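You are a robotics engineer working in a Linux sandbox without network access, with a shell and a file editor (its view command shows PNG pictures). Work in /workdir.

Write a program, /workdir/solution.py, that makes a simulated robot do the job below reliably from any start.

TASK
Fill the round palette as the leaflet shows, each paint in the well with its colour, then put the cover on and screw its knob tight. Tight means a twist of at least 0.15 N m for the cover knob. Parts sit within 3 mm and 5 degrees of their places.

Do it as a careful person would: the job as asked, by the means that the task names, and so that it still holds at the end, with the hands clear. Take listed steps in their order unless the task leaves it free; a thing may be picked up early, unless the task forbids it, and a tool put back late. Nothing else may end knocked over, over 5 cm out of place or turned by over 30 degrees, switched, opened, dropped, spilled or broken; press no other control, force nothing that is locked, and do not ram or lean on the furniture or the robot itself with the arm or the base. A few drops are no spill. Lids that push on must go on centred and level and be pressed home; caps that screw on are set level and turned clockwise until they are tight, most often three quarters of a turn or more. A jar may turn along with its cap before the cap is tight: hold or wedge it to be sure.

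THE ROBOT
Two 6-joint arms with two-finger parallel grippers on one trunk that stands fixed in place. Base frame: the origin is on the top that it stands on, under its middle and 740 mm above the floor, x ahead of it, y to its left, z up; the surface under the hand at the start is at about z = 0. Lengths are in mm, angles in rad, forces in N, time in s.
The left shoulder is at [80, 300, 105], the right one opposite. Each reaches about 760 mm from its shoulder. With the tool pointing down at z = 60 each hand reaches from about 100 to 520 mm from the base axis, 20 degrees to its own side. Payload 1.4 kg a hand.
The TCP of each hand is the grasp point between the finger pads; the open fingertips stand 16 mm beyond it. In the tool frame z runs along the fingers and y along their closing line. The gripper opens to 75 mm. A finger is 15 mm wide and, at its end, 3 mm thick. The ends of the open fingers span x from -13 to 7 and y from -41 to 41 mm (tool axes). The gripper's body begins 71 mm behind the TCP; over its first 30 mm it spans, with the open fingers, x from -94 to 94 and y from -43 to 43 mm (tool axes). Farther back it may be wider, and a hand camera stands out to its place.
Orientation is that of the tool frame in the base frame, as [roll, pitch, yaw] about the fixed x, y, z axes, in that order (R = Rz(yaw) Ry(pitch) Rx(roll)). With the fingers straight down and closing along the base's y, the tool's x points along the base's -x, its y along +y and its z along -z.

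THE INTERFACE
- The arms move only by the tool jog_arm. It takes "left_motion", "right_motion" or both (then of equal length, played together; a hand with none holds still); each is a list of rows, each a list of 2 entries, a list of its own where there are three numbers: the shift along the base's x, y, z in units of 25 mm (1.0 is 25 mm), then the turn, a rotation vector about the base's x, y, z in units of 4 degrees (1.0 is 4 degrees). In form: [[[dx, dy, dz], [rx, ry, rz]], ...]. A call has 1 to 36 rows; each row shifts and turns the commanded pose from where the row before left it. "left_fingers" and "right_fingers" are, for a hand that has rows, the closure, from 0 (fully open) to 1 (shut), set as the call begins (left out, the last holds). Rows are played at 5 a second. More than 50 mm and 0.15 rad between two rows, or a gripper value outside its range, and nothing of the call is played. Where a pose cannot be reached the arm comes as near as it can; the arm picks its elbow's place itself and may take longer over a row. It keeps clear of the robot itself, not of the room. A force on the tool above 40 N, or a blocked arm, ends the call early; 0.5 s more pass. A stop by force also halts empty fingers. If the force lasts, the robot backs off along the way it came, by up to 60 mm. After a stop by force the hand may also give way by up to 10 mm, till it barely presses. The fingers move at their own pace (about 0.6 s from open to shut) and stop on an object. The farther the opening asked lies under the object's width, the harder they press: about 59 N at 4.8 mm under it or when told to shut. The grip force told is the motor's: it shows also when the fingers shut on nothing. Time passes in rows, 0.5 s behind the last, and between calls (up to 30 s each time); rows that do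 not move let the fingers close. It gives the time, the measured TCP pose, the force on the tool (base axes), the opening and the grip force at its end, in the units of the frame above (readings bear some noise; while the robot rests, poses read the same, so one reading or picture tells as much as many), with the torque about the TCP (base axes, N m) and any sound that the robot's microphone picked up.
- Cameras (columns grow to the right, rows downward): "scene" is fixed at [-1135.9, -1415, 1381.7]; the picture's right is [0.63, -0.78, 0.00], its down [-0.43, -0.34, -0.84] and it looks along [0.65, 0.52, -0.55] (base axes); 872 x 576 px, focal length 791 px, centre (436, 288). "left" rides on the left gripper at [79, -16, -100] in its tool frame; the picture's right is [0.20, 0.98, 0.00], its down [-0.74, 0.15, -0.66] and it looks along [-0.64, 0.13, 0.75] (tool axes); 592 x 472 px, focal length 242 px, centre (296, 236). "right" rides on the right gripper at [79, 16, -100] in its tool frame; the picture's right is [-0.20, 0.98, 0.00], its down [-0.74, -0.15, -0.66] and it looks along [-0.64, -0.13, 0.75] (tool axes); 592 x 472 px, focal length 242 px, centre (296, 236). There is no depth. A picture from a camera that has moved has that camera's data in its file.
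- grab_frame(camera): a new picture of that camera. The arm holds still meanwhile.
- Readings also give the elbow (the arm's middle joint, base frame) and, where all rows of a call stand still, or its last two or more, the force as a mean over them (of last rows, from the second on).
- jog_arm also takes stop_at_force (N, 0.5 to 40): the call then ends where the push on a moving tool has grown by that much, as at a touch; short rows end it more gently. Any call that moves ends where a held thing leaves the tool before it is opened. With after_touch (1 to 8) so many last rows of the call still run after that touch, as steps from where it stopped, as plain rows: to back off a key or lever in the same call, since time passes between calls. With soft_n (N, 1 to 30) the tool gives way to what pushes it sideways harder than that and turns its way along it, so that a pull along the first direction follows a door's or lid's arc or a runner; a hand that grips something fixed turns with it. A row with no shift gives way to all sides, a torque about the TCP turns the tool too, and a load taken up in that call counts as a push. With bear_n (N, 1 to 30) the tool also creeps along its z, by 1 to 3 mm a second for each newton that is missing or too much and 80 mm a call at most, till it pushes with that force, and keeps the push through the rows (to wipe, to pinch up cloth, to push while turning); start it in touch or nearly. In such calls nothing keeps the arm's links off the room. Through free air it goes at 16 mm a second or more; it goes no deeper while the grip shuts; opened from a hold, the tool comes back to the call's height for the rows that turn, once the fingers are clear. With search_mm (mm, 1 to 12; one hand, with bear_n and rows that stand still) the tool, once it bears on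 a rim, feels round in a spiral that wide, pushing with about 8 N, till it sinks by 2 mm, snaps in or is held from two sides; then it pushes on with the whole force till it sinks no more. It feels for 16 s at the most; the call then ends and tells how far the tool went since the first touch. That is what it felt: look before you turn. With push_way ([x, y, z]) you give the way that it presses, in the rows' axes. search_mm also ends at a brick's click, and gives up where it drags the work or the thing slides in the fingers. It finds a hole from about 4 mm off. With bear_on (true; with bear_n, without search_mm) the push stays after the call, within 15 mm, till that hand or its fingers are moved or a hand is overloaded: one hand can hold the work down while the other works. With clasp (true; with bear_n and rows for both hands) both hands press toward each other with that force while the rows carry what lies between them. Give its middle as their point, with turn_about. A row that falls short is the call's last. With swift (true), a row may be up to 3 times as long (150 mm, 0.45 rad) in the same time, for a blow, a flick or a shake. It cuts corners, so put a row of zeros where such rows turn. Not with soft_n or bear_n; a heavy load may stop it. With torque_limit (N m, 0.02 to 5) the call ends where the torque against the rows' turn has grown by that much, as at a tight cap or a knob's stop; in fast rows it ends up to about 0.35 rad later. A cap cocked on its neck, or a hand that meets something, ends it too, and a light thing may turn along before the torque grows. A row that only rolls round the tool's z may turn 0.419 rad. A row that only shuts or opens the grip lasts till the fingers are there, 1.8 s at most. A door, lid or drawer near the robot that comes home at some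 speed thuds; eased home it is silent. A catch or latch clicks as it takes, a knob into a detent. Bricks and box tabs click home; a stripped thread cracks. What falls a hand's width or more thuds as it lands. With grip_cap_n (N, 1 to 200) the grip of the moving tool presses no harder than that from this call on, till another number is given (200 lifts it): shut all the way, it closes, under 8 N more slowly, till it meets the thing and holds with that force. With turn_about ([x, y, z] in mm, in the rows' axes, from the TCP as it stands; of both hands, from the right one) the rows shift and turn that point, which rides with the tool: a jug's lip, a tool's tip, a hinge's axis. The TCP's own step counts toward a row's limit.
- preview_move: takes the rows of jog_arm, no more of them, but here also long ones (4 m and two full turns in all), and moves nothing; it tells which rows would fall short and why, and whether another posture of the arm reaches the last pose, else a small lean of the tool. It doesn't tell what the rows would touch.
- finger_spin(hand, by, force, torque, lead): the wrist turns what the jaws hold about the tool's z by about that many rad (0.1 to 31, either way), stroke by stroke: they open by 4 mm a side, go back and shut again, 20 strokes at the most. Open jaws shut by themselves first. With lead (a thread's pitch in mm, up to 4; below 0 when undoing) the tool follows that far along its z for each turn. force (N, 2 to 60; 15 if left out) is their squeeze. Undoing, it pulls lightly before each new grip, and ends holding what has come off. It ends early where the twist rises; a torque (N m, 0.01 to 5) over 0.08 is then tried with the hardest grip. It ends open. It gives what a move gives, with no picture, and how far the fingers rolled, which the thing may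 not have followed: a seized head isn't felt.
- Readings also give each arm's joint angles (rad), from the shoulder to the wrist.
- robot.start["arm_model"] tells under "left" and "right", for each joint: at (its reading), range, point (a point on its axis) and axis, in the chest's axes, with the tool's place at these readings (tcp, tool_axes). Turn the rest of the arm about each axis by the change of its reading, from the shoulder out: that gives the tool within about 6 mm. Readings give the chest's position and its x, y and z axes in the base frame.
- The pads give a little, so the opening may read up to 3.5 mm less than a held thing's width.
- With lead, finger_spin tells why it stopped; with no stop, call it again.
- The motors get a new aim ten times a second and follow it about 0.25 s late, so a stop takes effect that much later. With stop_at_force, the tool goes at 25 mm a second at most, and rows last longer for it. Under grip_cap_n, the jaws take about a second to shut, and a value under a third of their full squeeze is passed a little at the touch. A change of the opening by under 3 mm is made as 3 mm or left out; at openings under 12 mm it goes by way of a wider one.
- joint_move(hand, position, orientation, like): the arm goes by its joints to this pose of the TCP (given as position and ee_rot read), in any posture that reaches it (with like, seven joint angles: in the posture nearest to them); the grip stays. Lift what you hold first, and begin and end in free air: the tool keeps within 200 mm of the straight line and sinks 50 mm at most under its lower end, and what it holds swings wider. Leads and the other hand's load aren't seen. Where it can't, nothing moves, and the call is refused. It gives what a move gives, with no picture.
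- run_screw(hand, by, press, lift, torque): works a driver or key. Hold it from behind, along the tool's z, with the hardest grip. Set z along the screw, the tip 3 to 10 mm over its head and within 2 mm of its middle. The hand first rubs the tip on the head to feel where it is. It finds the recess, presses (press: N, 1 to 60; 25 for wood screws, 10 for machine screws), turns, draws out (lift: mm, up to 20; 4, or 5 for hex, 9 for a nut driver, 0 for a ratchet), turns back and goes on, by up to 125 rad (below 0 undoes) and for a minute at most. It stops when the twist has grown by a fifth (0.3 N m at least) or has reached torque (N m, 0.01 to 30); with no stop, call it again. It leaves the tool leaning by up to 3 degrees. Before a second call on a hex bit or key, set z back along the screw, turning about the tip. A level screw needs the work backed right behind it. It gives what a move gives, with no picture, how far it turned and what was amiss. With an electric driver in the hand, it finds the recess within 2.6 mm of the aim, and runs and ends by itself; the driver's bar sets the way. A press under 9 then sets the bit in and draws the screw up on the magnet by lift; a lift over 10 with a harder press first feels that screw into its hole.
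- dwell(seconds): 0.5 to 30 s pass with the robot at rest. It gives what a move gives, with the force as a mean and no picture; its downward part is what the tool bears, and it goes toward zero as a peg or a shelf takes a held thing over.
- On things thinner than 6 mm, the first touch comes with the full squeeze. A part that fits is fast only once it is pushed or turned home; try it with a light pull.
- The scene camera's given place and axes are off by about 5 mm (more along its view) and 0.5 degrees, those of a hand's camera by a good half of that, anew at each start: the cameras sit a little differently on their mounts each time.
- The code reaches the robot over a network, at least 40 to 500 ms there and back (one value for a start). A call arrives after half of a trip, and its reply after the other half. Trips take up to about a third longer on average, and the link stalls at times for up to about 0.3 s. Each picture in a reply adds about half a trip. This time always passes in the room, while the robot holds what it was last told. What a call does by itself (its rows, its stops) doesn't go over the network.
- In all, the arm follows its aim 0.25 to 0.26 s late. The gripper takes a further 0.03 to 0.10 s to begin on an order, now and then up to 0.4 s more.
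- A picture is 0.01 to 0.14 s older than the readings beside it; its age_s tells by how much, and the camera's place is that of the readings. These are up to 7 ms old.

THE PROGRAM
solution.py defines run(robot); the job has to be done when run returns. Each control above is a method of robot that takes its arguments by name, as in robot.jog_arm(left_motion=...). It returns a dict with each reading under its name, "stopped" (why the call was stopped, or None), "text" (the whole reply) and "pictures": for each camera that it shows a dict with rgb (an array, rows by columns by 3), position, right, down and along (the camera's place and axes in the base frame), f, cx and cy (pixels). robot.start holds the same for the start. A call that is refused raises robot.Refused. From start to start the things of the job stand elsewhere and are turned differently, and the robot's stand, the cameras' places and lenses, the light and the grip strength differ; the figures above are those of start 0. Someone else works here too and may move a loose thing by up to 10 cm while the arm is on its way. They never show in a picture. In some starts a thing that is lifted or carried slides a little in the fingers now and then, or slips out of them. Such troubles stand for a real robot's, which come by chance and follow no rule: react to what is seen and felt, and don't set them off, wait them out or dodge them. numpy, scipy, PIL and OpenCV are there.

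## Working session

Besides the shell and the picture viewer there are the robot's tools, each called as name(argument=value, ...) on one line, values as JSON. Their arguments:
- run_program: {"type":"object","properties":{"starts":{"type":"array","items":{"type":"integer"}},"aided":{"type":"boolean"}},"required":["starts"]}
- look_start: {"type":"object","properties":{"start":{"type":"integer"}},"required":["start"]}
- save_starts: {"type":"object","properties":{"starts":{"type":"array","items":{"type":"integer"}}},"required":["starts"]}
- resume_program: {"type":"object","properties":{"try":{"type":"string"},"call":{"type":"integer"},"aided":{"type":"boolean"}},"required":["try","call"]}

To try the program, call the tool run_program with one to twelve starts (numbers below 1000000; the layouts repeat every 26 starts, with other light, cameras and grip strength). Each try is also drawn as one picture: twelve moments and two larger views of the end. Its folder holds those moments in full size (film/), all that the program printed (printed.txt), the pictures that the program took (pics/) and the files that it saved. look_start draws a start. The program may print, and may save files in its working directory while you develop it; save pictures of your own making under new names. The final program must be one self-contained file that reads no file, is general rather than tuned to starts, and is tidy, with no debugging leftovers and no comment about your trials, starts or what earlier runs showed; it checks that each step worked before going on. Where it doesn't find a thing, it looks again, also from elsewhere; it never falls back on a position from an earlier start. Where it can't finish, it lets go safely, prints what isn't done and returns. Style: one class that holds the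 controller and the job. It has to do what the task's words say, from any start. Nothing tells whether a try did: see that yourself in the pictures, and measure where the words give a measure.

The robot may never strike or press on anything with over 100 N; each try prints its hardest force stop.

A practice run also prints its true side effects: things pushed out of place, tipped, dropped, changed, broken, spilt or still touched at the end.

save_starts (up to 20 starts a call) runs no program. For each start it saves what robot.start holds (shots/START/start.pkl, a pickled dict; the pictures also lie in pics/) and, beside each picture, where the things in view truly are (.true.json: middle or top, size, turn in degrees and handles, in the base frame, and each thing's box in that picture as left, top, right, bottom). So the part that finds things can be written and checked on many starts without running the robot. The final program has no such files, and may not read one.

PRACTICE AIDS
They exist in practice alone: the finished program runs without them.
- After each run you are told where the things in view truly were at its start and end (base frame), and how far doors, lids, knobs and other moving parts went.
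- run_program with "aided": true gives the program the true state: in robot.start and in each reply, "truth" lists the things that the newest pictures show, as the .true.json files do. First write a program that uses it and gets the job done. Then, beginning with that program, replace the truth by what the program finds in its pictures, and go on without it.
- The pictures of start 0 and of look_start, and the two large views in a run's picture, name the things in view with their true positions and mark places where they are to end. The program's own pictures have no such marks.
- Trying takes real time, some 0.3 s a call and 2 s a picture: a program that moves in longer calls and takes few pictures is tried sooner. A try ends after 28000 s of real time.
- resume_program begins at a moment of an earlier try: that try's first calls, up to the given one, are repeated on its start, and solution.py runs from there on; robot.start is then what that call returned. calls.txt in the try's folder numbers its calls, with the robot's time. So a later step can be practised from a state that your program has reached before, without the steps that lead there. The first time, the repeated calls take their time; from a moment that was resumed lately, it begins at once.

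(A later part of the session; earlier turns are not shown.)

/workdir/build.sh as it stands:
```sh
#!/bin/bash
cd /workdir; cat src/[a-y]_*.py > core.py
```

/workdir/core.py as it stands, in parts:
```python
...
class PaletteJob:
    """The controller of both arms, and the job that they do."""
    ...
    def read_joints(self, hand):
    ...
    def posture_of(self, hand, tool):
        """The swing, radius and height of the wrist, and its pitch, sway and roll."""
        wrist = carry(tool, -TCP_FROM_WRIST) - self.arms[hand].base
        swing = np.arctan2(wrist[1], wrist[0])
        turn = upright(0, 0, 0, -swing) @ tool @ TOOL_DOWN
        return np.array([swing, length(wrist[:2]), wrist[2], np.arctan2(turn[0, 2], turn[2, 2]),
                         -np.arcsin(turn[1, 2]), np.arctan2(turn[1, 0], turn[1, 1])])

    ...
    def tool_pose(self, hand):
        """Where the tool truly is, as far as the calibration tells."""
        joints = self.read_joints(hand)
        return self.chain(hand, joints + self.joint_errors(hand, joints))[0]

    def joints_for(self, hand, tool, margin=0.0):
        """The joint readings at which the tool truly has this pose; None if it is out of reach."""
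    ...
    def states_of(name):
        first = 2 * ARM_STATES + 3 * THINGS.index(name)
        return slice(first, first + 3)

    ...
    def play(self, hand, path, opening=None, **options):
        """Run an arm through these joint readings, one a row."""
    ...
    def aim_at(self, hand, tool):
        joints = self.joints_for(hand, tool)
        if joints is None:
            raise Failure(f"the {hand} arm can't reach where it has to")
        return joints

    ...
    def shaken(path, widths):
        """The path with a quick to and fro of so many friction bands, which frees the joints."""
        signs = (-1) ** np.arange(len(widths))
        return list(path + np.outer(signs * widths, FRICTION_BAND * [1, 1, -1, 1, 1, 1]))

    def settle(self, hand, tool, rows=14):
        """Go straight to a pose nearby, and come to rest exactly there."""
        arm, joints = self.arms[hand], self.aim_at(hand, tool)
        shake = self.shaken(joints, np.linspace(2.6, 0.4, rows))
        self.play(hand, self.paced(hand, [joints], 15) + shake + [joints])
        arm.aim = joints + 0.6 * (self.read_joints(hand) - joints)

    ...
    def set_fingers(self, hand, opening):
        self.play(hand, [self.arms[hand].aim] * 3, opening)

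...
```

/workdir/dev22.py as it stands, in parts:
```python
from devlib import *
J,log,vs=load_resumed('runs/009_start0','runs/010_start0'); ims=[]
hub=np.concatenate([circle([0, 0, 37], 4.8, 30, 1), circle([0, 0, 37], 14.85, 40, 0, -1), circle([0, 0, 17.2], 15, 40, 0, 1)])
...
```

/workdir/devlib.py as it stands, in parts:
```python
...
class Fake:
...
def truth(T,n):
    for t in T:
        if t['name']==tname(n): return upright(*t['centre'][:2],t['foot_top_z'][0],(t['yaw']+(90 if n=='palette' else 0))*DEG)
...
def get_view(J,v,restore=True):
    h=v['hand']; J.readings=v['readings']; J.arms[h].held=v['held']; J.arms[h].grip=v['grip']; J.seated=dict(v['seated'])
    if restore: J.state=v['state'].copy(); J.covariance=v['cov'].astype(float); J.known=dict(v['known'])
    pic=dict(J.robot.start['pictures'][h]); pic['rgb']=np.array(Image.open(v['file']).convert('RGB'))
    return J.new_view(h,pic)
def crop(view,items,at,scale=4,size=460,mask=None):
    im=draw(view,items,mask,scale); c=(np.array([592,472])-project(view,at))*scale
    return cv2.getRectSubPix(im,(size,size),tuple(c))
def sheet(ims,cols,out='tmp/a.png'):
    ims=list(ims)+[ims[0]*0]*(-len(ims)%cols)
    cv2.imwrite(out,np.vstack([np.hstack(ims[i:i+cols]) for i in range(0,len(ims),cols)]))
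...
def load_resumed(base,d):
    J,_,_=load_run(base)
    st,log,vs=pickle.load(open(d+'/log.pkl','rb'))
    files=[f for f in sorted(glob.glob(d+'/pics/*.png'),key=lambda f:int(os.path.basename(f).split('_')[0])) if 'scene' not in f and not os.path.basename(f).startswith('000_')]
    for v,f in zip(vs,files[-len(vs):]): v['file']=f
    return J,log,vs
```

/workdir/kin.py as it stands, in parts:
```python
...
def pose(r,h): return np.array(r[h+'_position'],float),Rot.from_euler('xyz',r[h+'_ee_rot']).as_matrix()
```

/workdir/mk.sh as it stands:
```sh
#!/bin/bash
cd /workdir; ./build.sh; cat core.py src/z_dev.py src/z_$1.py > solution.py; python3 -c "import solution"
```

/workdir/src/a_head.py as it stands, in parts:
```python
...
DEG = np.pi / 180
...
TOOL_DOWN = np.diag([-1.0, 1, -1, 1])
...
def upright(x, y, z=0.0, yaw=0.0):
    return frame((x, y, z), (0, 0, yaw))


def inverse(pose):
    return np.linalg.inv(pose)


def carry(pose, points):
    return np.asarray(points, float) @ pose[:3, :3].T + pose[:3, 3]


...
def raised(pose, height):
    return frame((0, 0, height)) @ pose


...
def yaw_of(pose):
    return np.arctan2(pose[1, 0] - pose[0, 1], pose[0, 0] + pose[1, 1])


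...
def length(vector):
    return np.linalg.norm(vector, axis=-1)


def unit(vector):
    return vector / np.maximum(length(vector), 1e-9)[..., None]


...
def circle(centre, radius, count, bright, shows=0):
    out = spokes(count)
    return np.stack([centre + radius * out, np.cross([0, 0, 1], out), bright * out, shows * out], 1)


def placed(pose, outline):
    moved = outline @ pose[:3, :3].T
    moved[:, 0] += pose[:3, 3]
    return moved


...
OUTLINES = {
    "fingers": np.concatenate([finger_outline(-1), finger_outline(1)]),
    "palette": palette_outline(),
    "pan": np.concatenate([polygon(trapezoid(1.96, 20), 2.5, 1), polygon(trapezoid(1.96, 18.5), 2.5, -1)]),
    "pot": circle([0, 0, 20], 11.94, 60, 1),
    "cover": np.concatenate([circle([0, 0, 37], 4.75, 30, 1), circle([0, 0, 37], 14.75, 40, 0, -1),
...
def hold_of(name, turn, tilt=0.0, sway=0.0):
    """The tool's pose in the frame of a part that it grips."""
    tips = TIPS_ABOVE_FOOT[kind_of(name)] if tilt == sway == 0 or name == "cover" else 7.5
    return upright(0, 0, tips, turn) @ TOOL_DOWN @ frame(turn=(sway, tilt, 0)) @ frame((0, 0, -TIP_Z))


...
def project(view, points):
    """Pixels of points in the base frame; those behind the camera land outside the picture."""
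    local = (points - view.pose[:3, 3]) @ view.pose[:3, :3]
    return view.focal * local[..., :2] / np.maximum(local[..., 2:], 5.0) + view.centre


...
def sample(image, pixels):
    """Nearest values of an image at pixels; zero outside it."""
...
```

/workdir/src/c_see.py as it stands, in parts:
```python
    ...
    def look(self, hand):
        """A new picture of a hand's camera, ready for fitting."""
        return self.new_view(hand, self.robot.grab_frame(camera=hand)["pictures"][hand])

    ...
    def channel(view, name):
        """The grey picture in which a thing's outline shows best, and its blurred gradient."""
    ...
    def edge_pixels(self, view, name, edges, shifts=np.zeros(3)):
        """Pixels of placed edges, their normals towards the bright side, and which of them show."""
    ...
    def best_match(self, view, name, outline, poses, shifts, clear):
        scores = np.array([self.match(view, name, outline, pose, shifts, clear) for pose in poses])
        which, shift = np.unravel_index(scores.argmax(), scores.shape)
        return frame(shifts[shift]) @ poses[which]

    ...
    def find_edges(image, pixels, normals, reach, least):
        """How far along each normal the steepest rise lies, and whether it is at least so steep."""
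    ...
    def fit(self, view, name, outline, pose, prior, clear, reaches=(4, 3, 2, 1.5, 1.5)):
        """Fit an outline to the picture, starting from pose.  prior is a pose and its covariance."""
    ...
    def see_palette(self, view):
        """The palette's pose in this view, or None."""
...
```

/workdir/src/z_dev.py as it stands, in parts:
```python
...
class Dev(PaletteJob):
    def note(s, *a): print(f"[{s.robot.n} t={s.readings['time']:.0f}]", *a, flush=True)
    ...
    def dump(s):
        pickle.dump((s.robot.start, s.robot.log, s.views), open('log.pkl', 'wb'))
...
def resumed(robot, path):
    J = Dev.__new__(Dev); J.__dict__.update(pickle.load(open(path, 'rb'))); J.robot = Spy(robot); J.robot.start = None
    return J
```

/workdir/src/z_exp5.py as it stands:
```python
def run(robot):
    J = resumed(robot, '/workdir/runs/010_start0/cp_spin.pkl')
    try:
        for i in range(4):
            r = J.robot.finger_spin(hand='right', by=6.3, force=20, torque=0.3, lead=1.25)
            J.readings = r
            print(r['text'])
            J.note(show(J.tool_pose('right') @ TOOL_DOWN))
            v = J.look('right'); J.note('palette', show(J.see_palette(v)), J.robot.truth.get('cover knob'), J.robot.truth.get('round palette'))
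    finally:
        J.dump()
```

resume_program(try="010_start0", call=366, aided=true)

```text
start 0: the program ran to its end; ended at 909 s after 8 calls; force stops 0; side effects: none; picture: runs/011_start0/film.png
truly, at the start (base frame, mm): round palette middle [337.0, -202.0, 35.0], turned -99.0 degrees; blue paint pan middle [170.0, -81.0, 10.0], turned -1.0 degrees; red paint pan middle [376.0, -13.0, 10.0], turned -1.0 degrees; green paint pan middle [473.0, -15.0, 10.0], turned 12.0 degrees; yellow paint pan middle [216.0, 21.0, 10.0], turned 1.0 degrees; purple paint pan middle [289.0, -14.0, 10.0], turned -13.0 degrees; orange paint pan middle [470.0, 85.0, 10.0], turned -5.0 degrees; teal paint pan middle [245.0, 189.0, 10.0], turned -12.0 degrees; pink paint pan middle [353.0, 81.0, 10.0], turned -27.0 degrees; grey paint pot middle [210.0, -369.0, 10.0], turned -91.0 degrees; black paint pot middle [210.0, -429.0, 10.0], turned -61.0 degrees; brown paint pot middle [223.0, -505.0, 10.0], turned -103.0 degrees; palette cover middle [408.0, -466.0, 18.0], turned -92.0 degrees; cover knob middle [462.0, 195.0, 9.0], turned -96.0 degrees; palette leaflet middle [644.0, -154.0, 133.0], turned -92.0 degrees; saucer middle [57.0, -535.0, 14.0], turned -90.0 degrees
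truly, at the end (base frame, mm): round palette middle [337.0, -202.0, 35.0], turned -99.0 degrees; blue paint pan middle [293.0, -142.0, 22.0], turned 126.0 degrees; red paint pan middle [326.0, -275.0, 22.0], turned -99.0 degrees; green paint pan middle [397.0, -158.0, 22.0], turned 36.0 degrees; yellow paint pan middle [410.0, -213.0, 22.0], turned -9.0 degrees; purple paint pan middle [264.0, -191.0, 22.0], turned 171.0 degrees; orange paint pan middle [381.0, -261.0, 22.0], turned -54.0 degrees; teal paint pan middle [348.0, -129.0, 22.0], turned 81.0 degrees; pink paint pan middle [277.0, -245.0, 22.0], turned -144.0 degrees; grey paint pot middle [348.0, -229.0, 22.0], turned -128.0 degrees; black paint pot middle [355.0, -180.0, 22.0], turned 35.0 degrees; brown paint pot middle [309.0, -198.0, 22.0], turned -51.0 degrees; palette cover middle [337.0, -201.0, 39.0], turned 151.0 degrees; cover knob middle [337.0, -202.0, 72.0], turned 29.0 degrees; palette leaflet middle [644.0, -154.0, 133.0], turned -92.0 degrees; saucer middle [57.0, -535.0, 14.0], turned -90.0 degrees
 -202.0, 35.0], 'size': [226.0, 226.0, 70.0], 'yaw': -99.0, 'tilt': 0, 'foot_top_z': [0.0, 70.0]}
time: 814.4
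left_position: [259.2, 350.0, 124.3]
left_ee_rot: [-3.101, 0.052, -2.913]
left_contact_force: [-0.8, 0.7, -0.2]
left_mean force: [0.02, 0.27, 0.08]
left_moment: [0.03, -0.02, 0.0]
left_grip_width: 48.4
left_gripper_force: 0.0
left_joint angles: [-0.271, -0.133, 0.0, 1.946, 1.279, 1.529, -0.042]
left_elbow: [46.1, 296.2, 367.0]
right_position: [339.9, -197.1, 58.4]
right_ee_rot: [3.119, -0.026, 1.347]
right_contact_force: [0.9, 0.6, 0.7]
right_mean force: [0.28, -0.14, 2.04]
right_moment: [0.07, 0.05, 0.04]
right_grip_width: 75.0
right_gripper_force: 0.0
right_joint angles: [0.209, 0.028, 0.0, 2.07, 1.012, 1.557, 2.005]
right_elbow: [87.0, -294.1, 369.0]
chest position: [0.0, 0.1, 104.9]
chest axes: [[1.0, 0.0, 0.0], [0.0, 1.0, 0.0], [0.0, 0.0, 1.0]]
fingers rolled: 1.257
strokes: 3
[5 t=814] [ 330.75 -198.69   56.4 ] yaw -100.9 lean 0.4
[6 t=814] palette [ 329.77 -203.37   -0.15] yaw -8.6 lean 0.0 {'name': 'cover knob', 'centre': [337.0, -202.0, 72.0], 'size': [32.0, 32.0, 17.0], 'yaw': 118.0, 'tilt': 0, 'foot_top_z': [64.0, 81.0]} {'name': 'round palette', 'centre': [337.0, -202.0, 35.0], 'size': [226.0, 226.0, 70.0], 'yaw': -99.0, 'tilt': 0, 'foot_top_z': [0.0, 70.0]}
time: 909.4
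left_position: [259.0, 349.5, 124.4]
left_ee_rot: [-3.101, 0.051, -2.911]
left_contact_force: [-0.2, 0.1, -0.4]
left_mean force: [0.0, 0.05, 0.14]
left_moment: [0.02, -0.02, -0.01]
left_grip_width: 48.4
left_gripper_force: 0.1
left_joint angles: [-0.271, -0.134, 0.0, 1.946, 1.281, 1.529, -0.04]
left_elbow: [45.0, 296.0, 366.9]
right_position: [340.4, -204.2, 61.7]
right_ee_rot: [3.119, 0.016, 1.763]
right_contact_force: [0.3, -0.3, 0.2]
right_mean force: [1.1, -0.21, 1.18]
right_moment: [-0.01, 0.04, -0.01]
right_grip_width: 75.0
right_gripper_force: 0.0
right_joint angles: [0.19, 0.093, 0.0, 1.981, 1.045, 1.587, 1.567]
right_elbow: [104.1, -292.0, 367.9]
chest position: [0.0, 0.1, 104.9]
chest axes: [[1.0, 0.0, 0.0], [0.0, 1.0, 0.0], [0.0, 0.0, 1.0]]
fingers rolled: 1.763
strokes: 3
[7 t=909] [ 331.   -205.91   59.93] yaw -76.9 lean 1.5
[8 t=909] palette [ 329.52 -202.63   -0.07] yaw -8.4 lean 0.1 {'name': 'cover knob', 'centre': [337.0, -202.0, 72.0], 'size': [32.0, 32.0, 17.0], 'yaw': 29.0, 'tilt': 0, 'foot_top_z': [64.0, 81.0]} {'name': 'round palette', 'centre': [337.0, -202.0, 35.0], 'size': [226.0, 226.0, 70.0], 'yaw': -99.0, 'tilt': 0, 'foot_top_z': [0.0, 70.0]}
```

```bash
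cd /workdir && grep -v '^left\|^chest\|elbow' runs/011_start0/printed.txt | cut -c1-260; tail -9 runs/011_start0/calls.txt; ls runs/011_start0/pics
```

```text
time: 659.9
right_position: [338.3, -202.0, 73.5]
right_ee_rot: [3.11, 0.004, 1.756]
right_contact_force: [1.5, -0.2, 0.7]
right_mean force: [1.39, 0.13, 0.98]
right_moment: [-0.02, 0.06, 0.04]
right_grip_width: 75.0
right_gripper_force: 0.1
right_joint angles: [0.19, 0.068, 0.0, 1.962, 1.082, 1.574, 1.576]
fingers rolled: 5.323
strokes: 4
[1 t=660] [ 328.82 -203.94   71.72] yaw -77.4 lean 0.7
[2 t=660] palette [ 329.54 -203.27   -0.13] yaw -8.5 lean 0.1 {'name': 'cover knob', 'centre': [337.0, -202.0, 73.0], 'size': [32.0, 32.0, 17.0], 'yaw': -120.0, 'tilt': 0, 'foot_top_z': [64.0, 81.0]} {'name': 'round palette', 'centre': [337.0, -202.0, 35.0], '
time: 739.3
right_position: [338.2, -203.3, 58.6]
right_ee_rot: [3.114, 0.016, 1.854]
right_contact_force: [1.2, -0.2, -0.1]
right_mean force: [1.37, 0.35, 0.84]
right_moment: [0.01, 0.06, -0.02]
right_grip_width: 75.0
right_gripper_force: 0.1
right_joint angles: [0.192, 0.098, 0.0, 1.988, 1.028, 1.583, 1.48]
fingers rolled: 0.995
strokes: 3
[3 t=739] [ 328.71 -205.3    57.  ] yaw -71.8 lean 1.3
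[4 t=739] palette [ 329.46 -203.52   -0.08] yaw -8.5 lean 0.0 {'name': 'cover knob', 'centre': [337.0, -202.0, 73.0], 'size': [32.0, 32.0, 17.0], 'yaw': -173.0, 'tilt': 0, 'foot_top_z': [64.0, 81.0]} {'name': 'round palette', 'centre': [337.0, -202.0, 35.0], '
time: 814.4
right_position: [339.9, -197.1, 58.4]
right_ee_rot: [3.119, -0.026, 1.347]
right_contact_force: [0.9, 0.6, 0.7]
right_mean force: [0.28, -0.14, 2.04]
right_moment: [0.07, 0.05, 0.04]
right_grip_width: 75.0
right_gripper_force: 0.0
right_joint angles: [0.209, 0.028, 0.0, 2.07, 1.012, 1.557, 2.005]
fingers rolled: 1.257
strokes: 3
[5 t=814] [ 330.75 -198.69   56.4 ] yaw -100.9 lean 0.4
[6 t=814] palette [ 329.77 -203.37   -0.15] yaw -8.6 lean 0.0 {'name': 'cover knob', 'centre': [337.0, -202.0, 72.0], 'size': [32.0, 32.0, 17.0], 'yaw': 118.0, 'tilt': 0, 'foot_top_z': [64.0, 81.0]} {'name': 'round palette', 'centre': [337.0, -202.0, 35.0], 's
time: 909.4
right_position: [340.4, -204.2, 61.7]
right_ee_rot: [3.119, 0.016, 1.763]
right_contact_force: [0.3, -0.3, 0.2]
right_mean force: [1.1, -0.21, 1.18]
right_moment: [-0.01, 0.04, -0.01]
right_grip_width: 75.0
right_gripper_force: 0.0
right_joint angles: [0.19, 0.093, 0.0, 1.981, 1.045, 1.587, 1.567]
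fingers rolled: 1.763
strokes: 3
[7 t=909] [ 331.   -205.91   59.93] yaw -76.9 lean 1.5
[8 t=909] palette [ 329.52 -202.63   -0.07] yaw -8.4 lean 0.1 {'name': 'cover knob', 'centre': [337.0, -202.0, 72.0], 'size': [32.0, 32.0, 17.0], 'yaw': 29.0, 'tilt': 0, 'foot_top_z': [64.0, 81.0]} {'name': 'round palette', 'centre': [337.0, -202.0, 35.0], 'si
366 594.1 s dwell
367 659.9 s finger_spin
368 659.9 s grab_frame
369 739.3 s finger_spin
370 739.3 s grab_frame
371 814.4 s finger_spin
372 814.4 s grab_frame
373 909.4 s finger_spin
374 909.4 s grab_frame
415_right.json
415_right.png
418_right.json
418_right.png
421_right.json
421_right.png
424_right.json
424_right.png
```

```bash
cd /workdir && ./build.sh && cat > dev23.py <<'EOF'
from devlib import *
for s in range(26):
    st=pickle.load(open(f'shots/{s}/start.pkl','rb')); J=PaletteJob(Fake(st))
    T=json.load(open(f'shots/{s}/pics/000_scene.true.json'))['things']; P=truth(T,'palette'); P[0,3]-=8
    sw=J.posture_of('right',P@hold_of('knob',0))[0]; out=[]
    for z in (58,66,80):
        ok=[a for a in range(-130,131,2) if J.joints_for('right',upright(*P[:2,3],z,sw+a*DEG)@hold_of('knob',0),0.03) is not None]
        out.append((min(ok),max(ok),len(ok)) if ok else None)
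    print(s,P[:2,3],'%.0f'%length(P[:2,3]-J.arms['right'].base[:2]),'%.0f'%length(P[:2,3]-J.arms['left'].base[:2]),out)
print(J.arms['right'].base)
EOF
python3 dev23.py
```

```text
0 [ 329. -202.] 286 570 [(-116, 124, 121), (-116, 124, 121), (-116, 124, 121)]
1 [ 308. -147.] 291 511 [(-116, 124, 121), (-116, 124, 121), (-116, 124, 121)]
2 [ 345. -192.] 305 569 [(-116, 122, 120), (-116, 122, 120), (-116, 122, 120)]
3 [ 314. -160.] 290 525 [(-116, 124, 121), (-116, 124, 121), (-116, 124, 121)]
4 [ 388. -194.] 345 593 [(-118, 120, 120), (-118, 120, 120), (-118, 120, 120)]
5 [ 252. -113.] 268 456 [(-116, 126, 122), (-116, 126, 122), (-116, 126, 122)]
6 [ 357. -207.] 311 588 [(-118, 122, 121), (-118, 122, 121), (-118, 122, 121)]
7 [ 393. -211.] 345 610 [(-116, 120, 119), (-116, 120, 119), (-116, 120, 119)]
8 [238. -48.] 309 391 [(-112, 126, 120), (-112, 126, 120), (-112, 126, 120)]
9 [ 361. -203.] 316 586 [(-116, 122, 120), (-116, 122, 120), (-116, 122, 120)]
10 [ 333. -213.] 287 581 [(-118, 122, 121), (-118, 122, 121), (-118, 122, 121)]
11 [ 329. -202.] 286 570 [(-116, 124, 121), (-116, 124, 121), (-116, 124, 121)]
12 [ 381. -221.] 331 612 [(-118, 120, 120), (-118, 120, 120), (-118, 120, 120)]
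13 [ 333. -200.] 291 570 [(-116, 124, 121), (-116, 124, 121), (-116, 124, 121)]
14 [ 351. -185.] 313 566 [(-116, 122, 120), (-116, 122, 120), (-116, 122, 120)]
15 [ 356. -205.] 311 585 [(-116, 122, 120), (-116, 122, 120), (-116, 122, 120)]
16 [ 342. -210.] 296 583 [(-118, 122, 121), (-118, 122, 121), (-118, 122, 121)]
17 [ 288. -154.] 271 508 [(-114, 126, 121), (-114, 126, 121), (-114, 126, 121)]
18 [ 325. -149.] 305 521 [(-116, 124, 121), (-116, 124, 121), (-116, 124, 121)]
19 [ 353. -212.] 306 590 [(-118, 122, 121), (-118, 122, 121), (-118, 122, 121)]
20 [ 316. -202.] 274 564 [(-118, 122, 121), (-118, 122, 121), (-118, 122, 121)]
21 [ 356. -207.] 310 587 [(-116, 122, 120), (-116, 122, 120), (-116, 122, 120)]
22 [ 321. -189.] 283 554 [(-118, 124, 122), (-118, 124, 122), (-118, 124, 122)]
23 [ 377. -196.] 334 589 [(-118, 120, 120), (-118, 120, 120), (-118, 120, 120)]
24 [ 380. -202.] 335 595 [(-116, 122, 120), (-116, 122, 120), (-116, 122, 120)]
25 [ 372. -191.] 331 582 [(-116, 122, 120), (-116, 122, 120), (-116, 122, 120)]
[  60.  -300.1  105. ]
```

```bash
cd /workdir && cat > src/z_exp6.py <<'EOF'
def turn_path(J, angle, sink, rows):
    x, y = J.known['palette'][:2, 3]; tool = J.tool_pose('right')
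    return [J.aim_at('right', upright(x, y, -sink * t, angle * t) @ upright(-x, -y) @ tool) for t in np.linspace(0, 1, rows + 1)[1:]]
def rep(J, tag):
    r = J.readings; a = J.arms['right']
    J.note(tag, 'F', r['right_contact_force'], 'M', r['right_moment'], 'w', r['right_grip_width'], r['right_gripper_force'], 'lag', (a.aim - J.read_joints('right')) * 1000, 'z %.1f' % J.tool_pose('right')[2, 3], r['stopped'])
def run(robot):
    J = resumed(robot, '/workdir/runs/010_start0/cp_spin.pkl')
    arm = J.arms['right']; hold = hold_of('knob', 0); z = 65.0
    J.state[J.states_of('palette')]
    try:
        J.play('right', turn_path(J, -1.8, 0.3, 14)); rep(J, 'first')
        for i in range(14):
            J.set_fingers('right', 42); arm.held = None
            x, y = J.known['palette'][:2, 3]
            swing = J.posture_of('right', upright(x, y, z) @ hold)[0]
            now = yaw_of(J.tool_pose('right') @ TOOL_DOWN)
            knots = [J.aim_at('right', upright(x, y, z + 1, a) @ hold) for a in np.linspace(now, swing + 1.85, 30)]
            J.play('right', knots + J.shaken(knots[-1], np.linspace(2, 0.4, 6)))
            v = J.look('right'); P = J.see_palette(v)
            guess = P @ upright(0, 0, z)
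            guess = J.best_match(v, 'knob', OUTLINES['knob'], [guess], np.arange(-6, 6, 0.5)[:, None] * [0, 0, 1], v.clear)
            f = J.fit(v, 'knob', OUTLINES['knob'], guess, (guess, np.diag([.003, .003, .01, .2, .2, 3]) ** 2), v.clear)
            t = J.robot.truth; k = t.get('cover knob'); p = t.get('round palette')
            rel = inverse(P) @ f.pose
            J.note('knob', rel[:3, 3], 'q %.2f' % f.quality, 'true', k and (k['centre'], k['yaw'], k['tilt']), 'palette', p and (p['centre'], p['yaw']), 'cover', t['palette cover']['yaw'], 'tool off', (inverse(v.tool) @ f.pose)[:3, 3])
            z = max(rel[2, 3], 57.8)
            J.set_fingers('right', 0); rep(J, 'closed')
            path = turn_path(J, -3.7, 0.7, 30)
            if z < 60:
                stop = False
                for j in range(0, 30, 3):
                    try: J.play('right', path[j:j + 3], torque_limit=0.4)
                    except Failure as e: stop = True
                    rep(J, f'turn {j}')
                    if stop or abs(J.readings['right_moment'][2]) > 0.45: stop = True; break
                if stop: break
            else:
                try: J.play('right', path, torque_limit=0.4)
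                except Failure as e: print(J.readings['text'][-300:])
                rep(J, 'turned')
        J.set_fingers('right', 42); J.look('right'); print(J.robot.truth.get('cover knob'))
    finally:
        J.dump()
EOF
./mk.sh exp6
```

```text
(no output)
```

resume_program(try="010_start0", call=366, aided=true)

```text
start 0: the program ran to its end; ended at 791 s after 89 calls; force stops 0; side effects: none; picture: runs/012_start0/film.png
truly, at the start (base frame, mm): round palette middle [337.0, -202.0, 35.0], turned -99.0 degrees; blue paint pan middle [170.0, -81.0, 10.0], turned -1.0 degrees; red paint pan middle [376.0, -13.0, 10.0], turned -1.0 degrees; green paint pan middle [473.0, -15.0, 10.0], turned 12.0 degrees; yellow paint pan middle [216.0, 21.0, 10.0], turned 1.0 degrees; purple paint pan middle [289.0, -14.0, 10.0], turned -13.0 degrees; orange paint pan middle [470.0, 85.0, 10.0], turned -5.0 degrees; teal paint pan middle [245.0, 189.0, 10.0], turned -12.0 degrees; pink paint pan middle [353.0, 81.0, 10.0], turned -27.0 degrees; grey paint pot middle [210.0, -369.0, 10.0], turned -91.0 degrees; black paint pot middle [210.0, -429.0, 10.0], turned -61.0 degrees; brown paint pot middle [223.0, -505.0, 10.0], turned -103.0 degrees; palette cover middle [408.0, -466.0, 18.0], turned -92.0 degrees; cover knob middle [462.0, 195.0, 9.0], turned -96.0 degrees; palette leaflet middle [644.0, -154.0, 133.0], turned -92.0 degrees; saucer middle [57.0, -535.0, 14.0], turned -90.0 degrees
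truly, at the end (base frame, mm): round palette middle [338.0, -202.0, 35.0], turned -99.0 degrees; blue paint pan middle [293.0, -142.0, 22.0], turned 126.0 degrees; red paint pan middle [326.0, -274.0, 22.0], turned -99.0 degrees; green paint pan middle [397.0, -158.0, 22.0], turned 36.0 degrees; yellow paint pan middle [410.0, -213.0, 22.0], turned -9.0 degrees; purple paint pan middle [264.0, -191.0, 22.0], turned 171.0 degrees; orange paint pan middle [381.0, -261.0, 22.0], turned -54.0 degrees; teal paint pan middle [348.0, -129.0, 22.0], turned 81.0 degrees; pink paint pan middle [278.0, -245.0, 22.0], turned -144.0 degrees; grey paint pot middle [348.0, -228.0, 22.0], turned -128.0 degrees; black paint pot middle [355.0, -180.0, 22.0], turned 35.0 degrees; brown paint pot middle [309.0, -198.0, 22.0], turned -51.0 degrees; palette cover middle [337.0, -202.0, 39.0], turned -44.0 degrees; cover knob middle [338.0, -202.0, 66.0], turned 149.0 degrees; palette leaflet middle [644.0, -154.0, 133.0], turned -92.0 degrees; saucer middle [57.0, -535.0, 14.0], turned -90.0 degrees
6 None
[69 t=763] turn 15 F [1.6, 0.3, 0.1] M [0.26, -0.07, 0.07] w 30.1 58.6 lag [-12.55 -22.53  23.72 -20.49   4.65 -30.99] z 80.5 None
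[70 t=764] turn 18 F [2.0, 0.7, 0.1] M [0.49, -0.17, 0.01] w 30.1 58.4 lag [-12.93 -30.66  32.83 -27.31   3.94 -28.59] z 80.5 None
[71 t=765] turn 21 F [2.3, -0.5, 0.6] M [0.45, -0.17, 0.08] w 30.1 58.3 lag [-10.53 -28.11  31.06 -22.42   0.88 -25.95] z 80.7 None
[72 t=766] turn 24 F [1.3, -1.1, -1.0] M [0.4, -0.37, 0.06] w 30.1 58.4 lag [-11.93 -30.13  32.64 -21.69   3.65 -31.56] z 80.5 None
[73 t=768] turn 27 F [2.2, 1.0, -0.1] M [0.02, -0.21, 0.03] w 30.1 58.1 lag [ -7.67 -26.48  29.23 -19.51   4.27 -26.81] z 80.7 None
[76 t=777] knob [ 0.02  0.19 57.71] q 0.82 true ([337.0, -202.0, 67.0], -13.0, 0) palette ([337.0, -202.0, 35.0], -99.0) cover -44.0 tool off [ 1.64  3.15 22.87]
[77 t=778] closed F [2.0, 0.3, 1.6] M [-0.03, 0.04, -0.01] w 30.1 58.8 lag [ -8.69 -16.62  22.33 -22.61  -1.7  -13.4 ] z 80.7 None
[78 t=779] turn 0 F [-4.5, -4.0, -0.6] M [0.36, -0.53, 0.06] w 30.1 59.1 lag [ -8.22   0.51  -2.93  -3.96   3.83 -16.27] z 80.2 None
[79 t=780] turn 3 F [-3.4, -2.9, 0.2] M [0.16, -0.28, 0.08] w 29.8 59.0 lag [-12.92  -1.55  -2.44  -4.84   9.93 -22.56] z 80.0 None
[80 t=782] turn 6 F [-2.5, -3.3, -0.4] M [0.16, 0.1, 0.09] w 29.8 58.8 lag [-15.22  -7.37   3.6   -9.7   11.7  -26.27] z 79.9 None
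[81 t=783] turn 9 F [-5.3, -2.2, -1.1] M [-0.02, -0.17, 0.03] w 29.8 58.9 lag [-12.67  -6.19   3.56  -6.15   7.99 -24.83] z 79.8 None
[82 t=784] turn 12 F [-0.6, -2.4, 0.4] M [0.3, 0.26, 0.03] w 29.8 58.8 lag [-16.67  -6.84   5.89  -2.33   9.15 -28.38] z 79.7 None
[83 t=785] turn 15 F [0.3, -0.3, -0.6] M [0.42, -0.08, 0.03] w 29.8 59.4 lag [-14.98 -23.52  24.87 -18.36   8.73 -32.49] z 79.7 None
[84 t=786] turn 18 F [1.5, -0.9, -0.2] M [0.41, -0.21, 0.06] w 29.8 59.2 lag [-11.26 -35.73  38.72 -29.31   2.59 -39.67] z 79.8 None
[85 t=788] turn 21 F [3.4, -2.1, 0.4] M [0.27, 0.09, 0.15] w 29.8 59.2 lag [-12.31 -28.67  31.27 -18.32   4.92 -37.63] z 79.7 None
[86 t=789] turn 24 F [2.0, -1.0, 0.3] M [0.24, -0.34, 0.34] w 29.8 59.0 lag [-13.37 -30.21  34.36 -15.07  12.66 -66.15] z 79.8 None
[87 t=790] turn 27 F [-1.2, -0.3, 0.1] M [0.07, 0.24, -0.03] w 29.8 58.7 lag [0. 0. 0. 0. 0. 0.] z 79.2 stopped in row 3 (right hand): the torque grew by the amount asked; the commanded pose is now the measured one
{'name': 'cover knob', 'centre': [338.0, -202.0, 66.0], 'size': [32.0, 32.0, 17.0], 'yaw': 149.0, 'tilt': 0, 'foot_top_z': [58.0, 75.0]}
```

```bash
cd /workdir; grep -n 'knob \[\|turned\|first\|stopped' runs/012_start0/printed.txt | cut -c1-230; grep -c . runs/012_start0/printed.txt
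```

```text
1:[1 t=598] first F [-2.5, 2.3, -0.6] M [-0.16, -0.69, 0.04] w 30.7 59.2 lag [ -0.28 -13.18  16.41 -13.56   0.77 -17.08] z 83.9 None
2:[4 t=607] knob [-0.08  0.07 64.62] q 0.63 true ([337.0, -202.0, 73.0], 81.0, 0) palette ([337.0, -202.0, 35.0], -99.0) cover -44.0 tool off [-0.11  0.34 22.39]
4:[6 t=615] turned F [2.0, -0.2, -0.2] M [0.02, -0.28, 0.1] w 30.1 59.1 lag [ -1.93 -17.5   19.91 -12.88   0.45 -24.54] z 86.6 None
5:[9 t=624] knob [-0.06  0.13 63.63] q 0.68 true ([337.0, -202.0, 73.0], -130.0, 0) palette ([337.0, -202.0, 35.0], -99.0) cover -44.0 tool off [-0.08  0.76 22.82]
7:[11 t=632] turned F [2.8, 0.8, 1.3] M [-0.11, -0.01, 0.1] w 30.1 59.0 lag [ -2.51 -19.11  21.23 -15.27   2.94 -16.52] z 86.0 None
8:[14 t=641] knob [-0.02  0.08 63.5 ] q 0.63 true ([337.0, -202.0, 72.0], 19.0, 0) palette ([337.0, -202.0, 35.0], -99.0) cover -44.0 tool off [ 0.13  1.21 22.44]
10:[16 t=649] turned F [2.9, 0.5, 0.5] M [-0.02, -0.03, 0.06] w 30.1 59.2 lag [ -2.31 -20.7   22.58 -16.23   0.72 -19.64] z 85.6 None
11:[19 t=658] knob [-0.02  0.11 62.38] q 0.66 true ([337.0, -202.0, 71.0], 168.0, 0) palette ([337.0, -202.0, 35.0], -99.0) cover -44.0 tool off [-0.81  2.07 23.4 ]
13:[21 t=666] turned F [3.8, 1.6, 0.4] M [-0.1, 0.14, 0.04] w 30.1 59.3 lag [ -5.91 -22.27  22.41 -15.29  -0.22 -18.53] z 85.1 None
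14:[24 t=676] knob [ 0.02  0.13 61.3 ] q 0.66 true ([337.0, -202.0, 71.0], -43.0, 0) palette ([337.0, -202.0, 35.0], -99.0) cover -44.0 tool off [-0.12  1.68 23.15]
16:[26 t=684] turned F [3.2, -0.1, -0.2] M [0.02, 0.13, 0.0] w 30.1 58.6 lag [ -0.06 -23.76  23.69 -16.68   0.07 -27.31] z 83.6 None
17:[29 t=693] knob [ 0.12  0.23 60.51] q 0.69 true ([337.0, -202.0, 70.0], 107.0, 0) palette ([337.0, -202.0, 35.0], -99.0) cover -44.0 tool off [ 0.54  2.39 22.7 ]
19:[31 t=701] turned F [-0.5, -1.0, -0.3] M [-0.03, -0.59, 0.03] w 29.8 59.2 lag [ -1.95 -27.09  27.29 -17.99  -1.14 -33.47] z 82.5 None
20:[34 t=710] knob [-0.04 -0.01 59.89] q 0.60 true ([337.0, -202.0, 69.0], -104.0, 0) palette ([337.0, -202.0, 35.0], -99.0) cover -44.0 tool off [ 0.37  1.86 22.57]
32:[48 t=732] knob [ 0.08  0.1  59.04] q 0.71 true ([337.0, -202.0, 68.0], 46.0, 0) palette ([337.0, -202.0, 35.0], -99.0) cover -44.0 tool off [ 0.06  2.69 23.22]
44:[62 t=754] knob [ 0.09  0.05 58.23] q 0.74 true ([337.0, -202.0, 68.0], -165.0, 0) palette ([337.0, -202.0, 35.0], -99.0) cover -44.0 tool off [ 1.23  1.91 23.15]
56:[76 t=777] knob [ 0.02  0.19 57.71] q 0.82 true ([337.0, -202.0, 67.0], -13.0, 0) palette ([337.0, -202.0, 35.0], -99.0) cover -44.0 tool off [ 1.64  3.15 22.87]
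67:[87 t=790] turn 27 F [-1.2, -0.3, 0.1] M [0.07, 0.24, -0.03] w 29.8 58.7 lag [0. 0. 0. 0. 0. 0.] z 79.2 stopped in row 3 (right hand): the torque grew by the amount asked; the commanded pose is now the measured one
68
```

View /workdir/runs/012_start0/film.png

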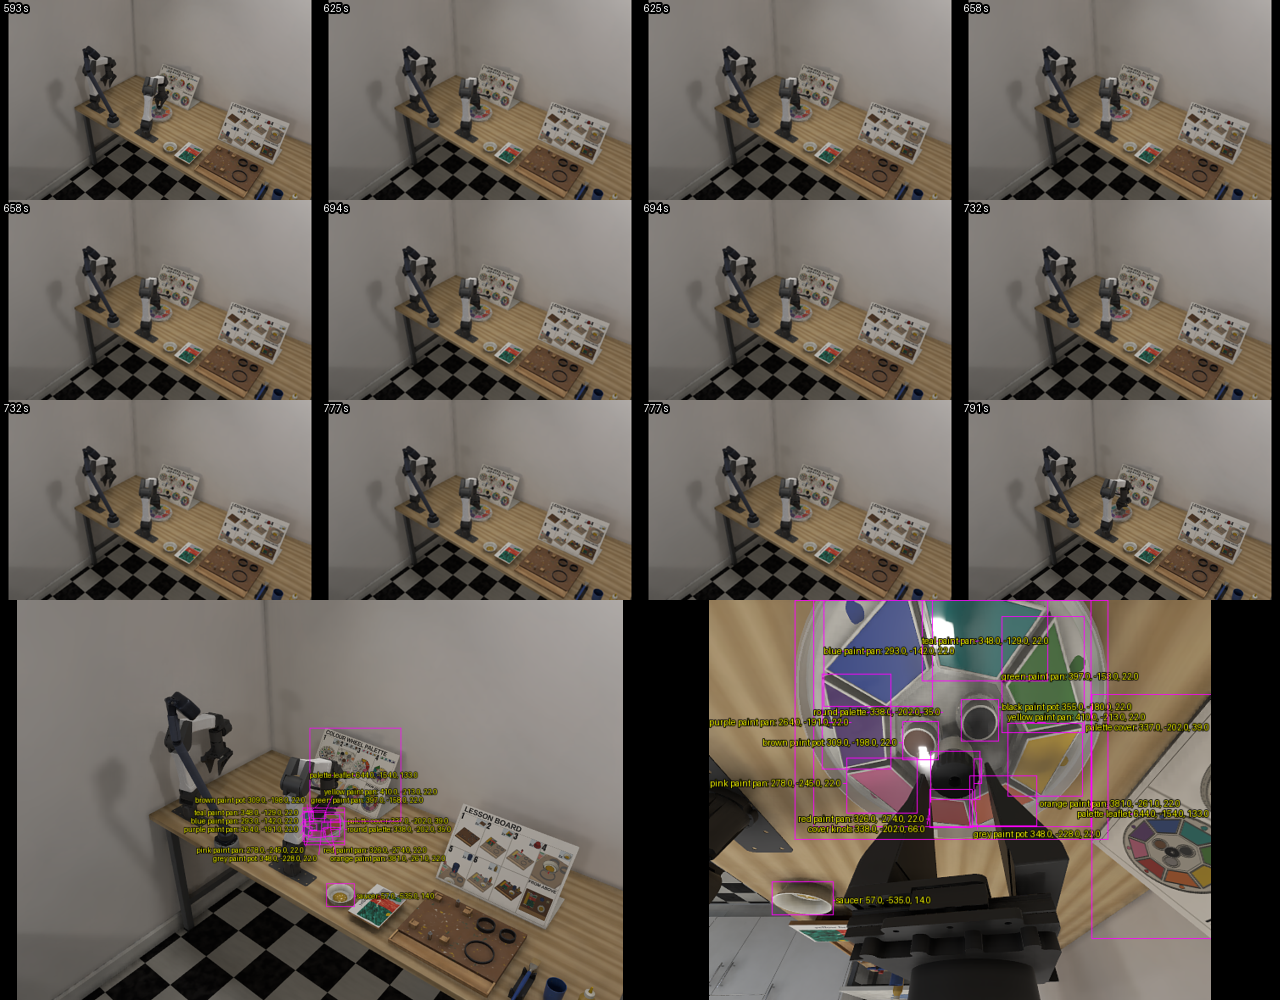

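```bash
cd /workdir && tail -3 runs/012_start0/calls.txt; cat > src/z_exp7.py <<'EOF'
def turn_path(J, angle, sink, rows):
    x, y = J.known['palette'][:2, 3]; tool = J.tool_pose('right')
    return [J.aim_at('right', upright(x, y, -sink * t, angle * t) @ upright(-x, -y) @ tool) for t in np.linspace(0, 1, rows + 1)[1:]]
def run(robot):
    J = resumed(robot, '/workdir/runs/010_start0/cp_spin.pkl')
    J.readings = robot.start
    arm = J.arms['right']; hold = hold_of('knob', 0); z = 57.8; arm.held = None; arm.aim = J.read_joints('right')
    x, y = J.known['palette'][:2, 3]
    swing = J.posture_of('right', upright(x, y, z) @ hold)[0]
    now = yaw_of(J.tool_pose('right') @ TOOL_DOWN)
    J.play('right', [J.aim_at('right', upright(x, y, z + 1, a) @ hold) for a in np.linspace(now, swing + 0.3, 20)])
    J.settle('right', upright(x, y, z + 1, swing + 0.3) @ hold, 8)
    J.set_fingers('right', 0); q0 = J.read_joints('right')[5]
    for k, knot in enumerate(turn_path(J, -0.36, 0, 18)):
        J.play('right', [knot]); r = J.readings
        J.robot.grab_frame(camera='right'); t = J.robot.truth
        print(k, 'M', r['right_moment'][2], 'turned %.0f lag %.0f' % ((J.read_joints('right')[5] - q0) * 1000, (arm.aim - J.read_joints('right'))[5] * 1000), t['cover knob']['yaw'], t['round palette']['yaw'], t['palette cover']['yaw'], [l for l in r['text'].split('\n') if 'sound' in l or 'heard' in l])
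        if r['right_moment'][2] > 1.1: break
    J.set_fingers('right', 44)
EOF
./mk.sh exp7
```

```text
453 790.0 s jog_arm
454 791.3 s jog_arm
455 791.4 s grab_frame
```

resume_program(try="012_start0", call=455, aided=true)

```text
start 0: the program ran to its end; ended at 817 s after 40 calls; force stops 0; side effects: none; picture: runs/013_start0/film.png
truly, at the start (base frame, mm): round palette middle [337.0, -202.0, 35.0], turned -99.0 degrees; blue paint pan middle [170.0, -81.0, 10.0], turned -1.0 degrees; red paint pan middle [376.0, -13.0, 10.0], turned -1.0 degrees; green paint pan middle [473.0, -15.0, 10.0], turned 12.0 degrees; yellow paint pan middle [216.0, 21.0, 10.0], turned 1.0 degrees; purple paint pan middle [289.0, -14.0, 10.0], turned -13.0 degrees; orange paint pan middle [470.0, 85.0, 10.0], turned -5.0 degrees; teal paint pan middle [245.0, 189.0, 10.0], turned -12.0 degrees; pink paint pan middle [353.0, 81.0, 10.0], turned -27.0 degrees; grey paint pot middle [210.0, -369.0, 10.0], turned -91.0 degrees; black paint pot middle [210.0, -429.0, 10.0], turned -61.0 degrees; brown paint pot middle [223.0, -505.0, 10.0], turned -103.0 degrees; palette cover middle [408.0, -466.0, 18.0], turned -92.0 degrees; cover knob middle [462.0, 195.0, 9.0], turned -96.0 degrees; palette leaflet middle [644.0, -154.0, 133.0], turned -92.0 degrees; saucer middle [57.0, -535.0, 14.0], turned -90.0 degrees
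truly, at the end (base frame, mm): round palette middle [338.0, -202.0, 35.0], turned -99.0 degrees; blue paint pan middle [294.0, -142.0, 22.0], turned 126.0 degrees; red paint pan middle [326.0, -274.0, 22.0], turned -99.0 degrees; green paint pan middle [397.0, -158.0, 22.0], turned 36.0 degrees; yellow paint pan middle [410.0, -213.0, 22.0], turned -9.0 degrees; purple paint pan middle [264.0, -191.0, 22.0], turned 171.0 degrees; orange paint pan middle [381.0, -261.0, 22.0], turned -54.0 degrees; teal paint pan middle [348.0, -129.0, 22.0], turned 81.0 degrees; pink paint pan middle [278.0, -245.0, 22.0], turned -144.0 degrees; grey paint pot middle [348.0, -228.0, 22.0], turned -128.0 degrees; black paint pot middle [356.0, -180.0, 22.0], turned 35.0 degrees; brown paint pot middle [309.0, -198.0, 22.0], turned -51.0 degrees; palette cover middle [337.0, -202.0, 39.0], turned -44.0 degrees; cover knob middle [338.0, -202.0, 66.0], turned 147.0 degrees; palette leaflet middle [644.0, -154.0, 133.0], turned -92.0 degrees; saucer middle [57.0, -535.0, 14.0], turned -90.0 degrees
[2 t=798] settle rot [-0.35  0.44  0.41] pos [-0.65 -0.29 -0.75]
0 M 0.1 turned -1 lag -16 149.0 -99.0 -44.0 []
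1 M 0.19 turned -3 lag -32 149.0 -99.0 -44.0 []
2 M 0.32 turned -4 lag -48 149.0 -99.0 -44.0 []
3 M 0.46 turned -6 lag -63 149.0 -99.0 -44.0 []
4 M 0.56 turned -9 lag -77 149.0 -99.0 -44.0 []
5 M 0.65 turned -14 lag -90 148.0 -99.0 -44.0 []
6 M 0.71 turned -29 lag -92 148.0 -99.0 -44.0 []
7 M 0.78 turned -47 lag -91 148.0 -99.0 -44.0 []
8 M 0.71 turned -58 lag -98 148.0 -99.0 -44.0 []
9 M 0.69 turned -82 lag -91 148.0 -99.0 -44.0 []
10 M 0.69 turned -105 lag -85 148.0 -99.0 -44.0 []
11 M 0.61 turned -127 lag -80 147.0 -99.0 -44.0 []
12 M 0.57 turned -145 lag -80 147.0 -99.0 -44.0 []
13 M 0.57 turned -167 lag -75 147.0 -99.0 -44.0 []
14 M 0.51 turned -188 lag -72 147.0 -99.0 -44.0 []
15 M 0.5 turned -210 lag -67 147.0 -99.0 -44.0 []
16 M 0.46 turned -232 lag -62 147.0 -99.0 -44.0 []
17 M 0.37 turned -256 lag -56 147.0 -99.0 -44.0 []
```

```bash
cd /workdir && cat > dev24.py <<'EOF'
from devlib import *
J,log,vs=load_resumed('runs/009_start0','runs/012_start0'); ims=[]
zs=57.8+(np.arange(9,-1,-1)*3.68+3.3)/2/np.pi*1.25
acc=[[],[],[]]
for w,z in zip(vs,zs):
    v=get_view(J,w); P=J.see_palette(v); pose=raised(P,z); out=[]
    for k,o in enumerate((circle([0,0,17],4.2,20,1),circle([0,0,17],15.7,48,1,-1),circle([0,0,3],15.7,48,1,1))):
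        e=placed(pose,o); px,n,sh=J.edge_pixels(v,'knob',e); u=sh&(sample(v.clear,px)>0)
        off,sharp=J.find_edges(J.channel(v,'knob')[0],px[u],n[u],3,1.5)
        radial=unit((e[u,0]-pose[:3,3])*[1,1,0]); s=((project(v,e[u,0]+radial*.1)-px[u])*n[u]).sum(1)/.1
        toc=unit((v.pose[:3,3]-pose[:3,3])*[1,1,0]); c=radial@toc
        acc[k]+=list(zip(c[sharp],(off/s)[sharp]))
    if len(ims)<6: ims.append(crop(v,[(OUTLINES['knob'],pose)],carry(pose,[0,0,8]),6,480))
for k in range(3):
    a=np.array(acc[k]); print(k,[ '%.1f: %.2f(%d)'%(lo,np.median(a[(a[:,0]>=lo)&(a[:,0]<lo+.4),1]),((a[:,0]>=lo)&(a[:,0]<lo+.4)).sum()) for lo in np.arange(-1,1,.4) if ((a[:,0]>=lo)&(a[:,0]<lo+.4)).any()])
sheet(ims,3)
EOF
python3 dev24.py
```

```text
0 ['-1.0: 0.06(60)', '-0.6: -0.08(26)', '-0.2: -0.21(27)', '0.2: -0.11(27)', '0.6: 0.06(60)']
1 ['-1.0: -0.75(146)', '-0.6: -0.52(64)', '-0.2: 0.02(59)']
2 ['0.2: -0.30(53)', '0.6: 0.32(127)']
```

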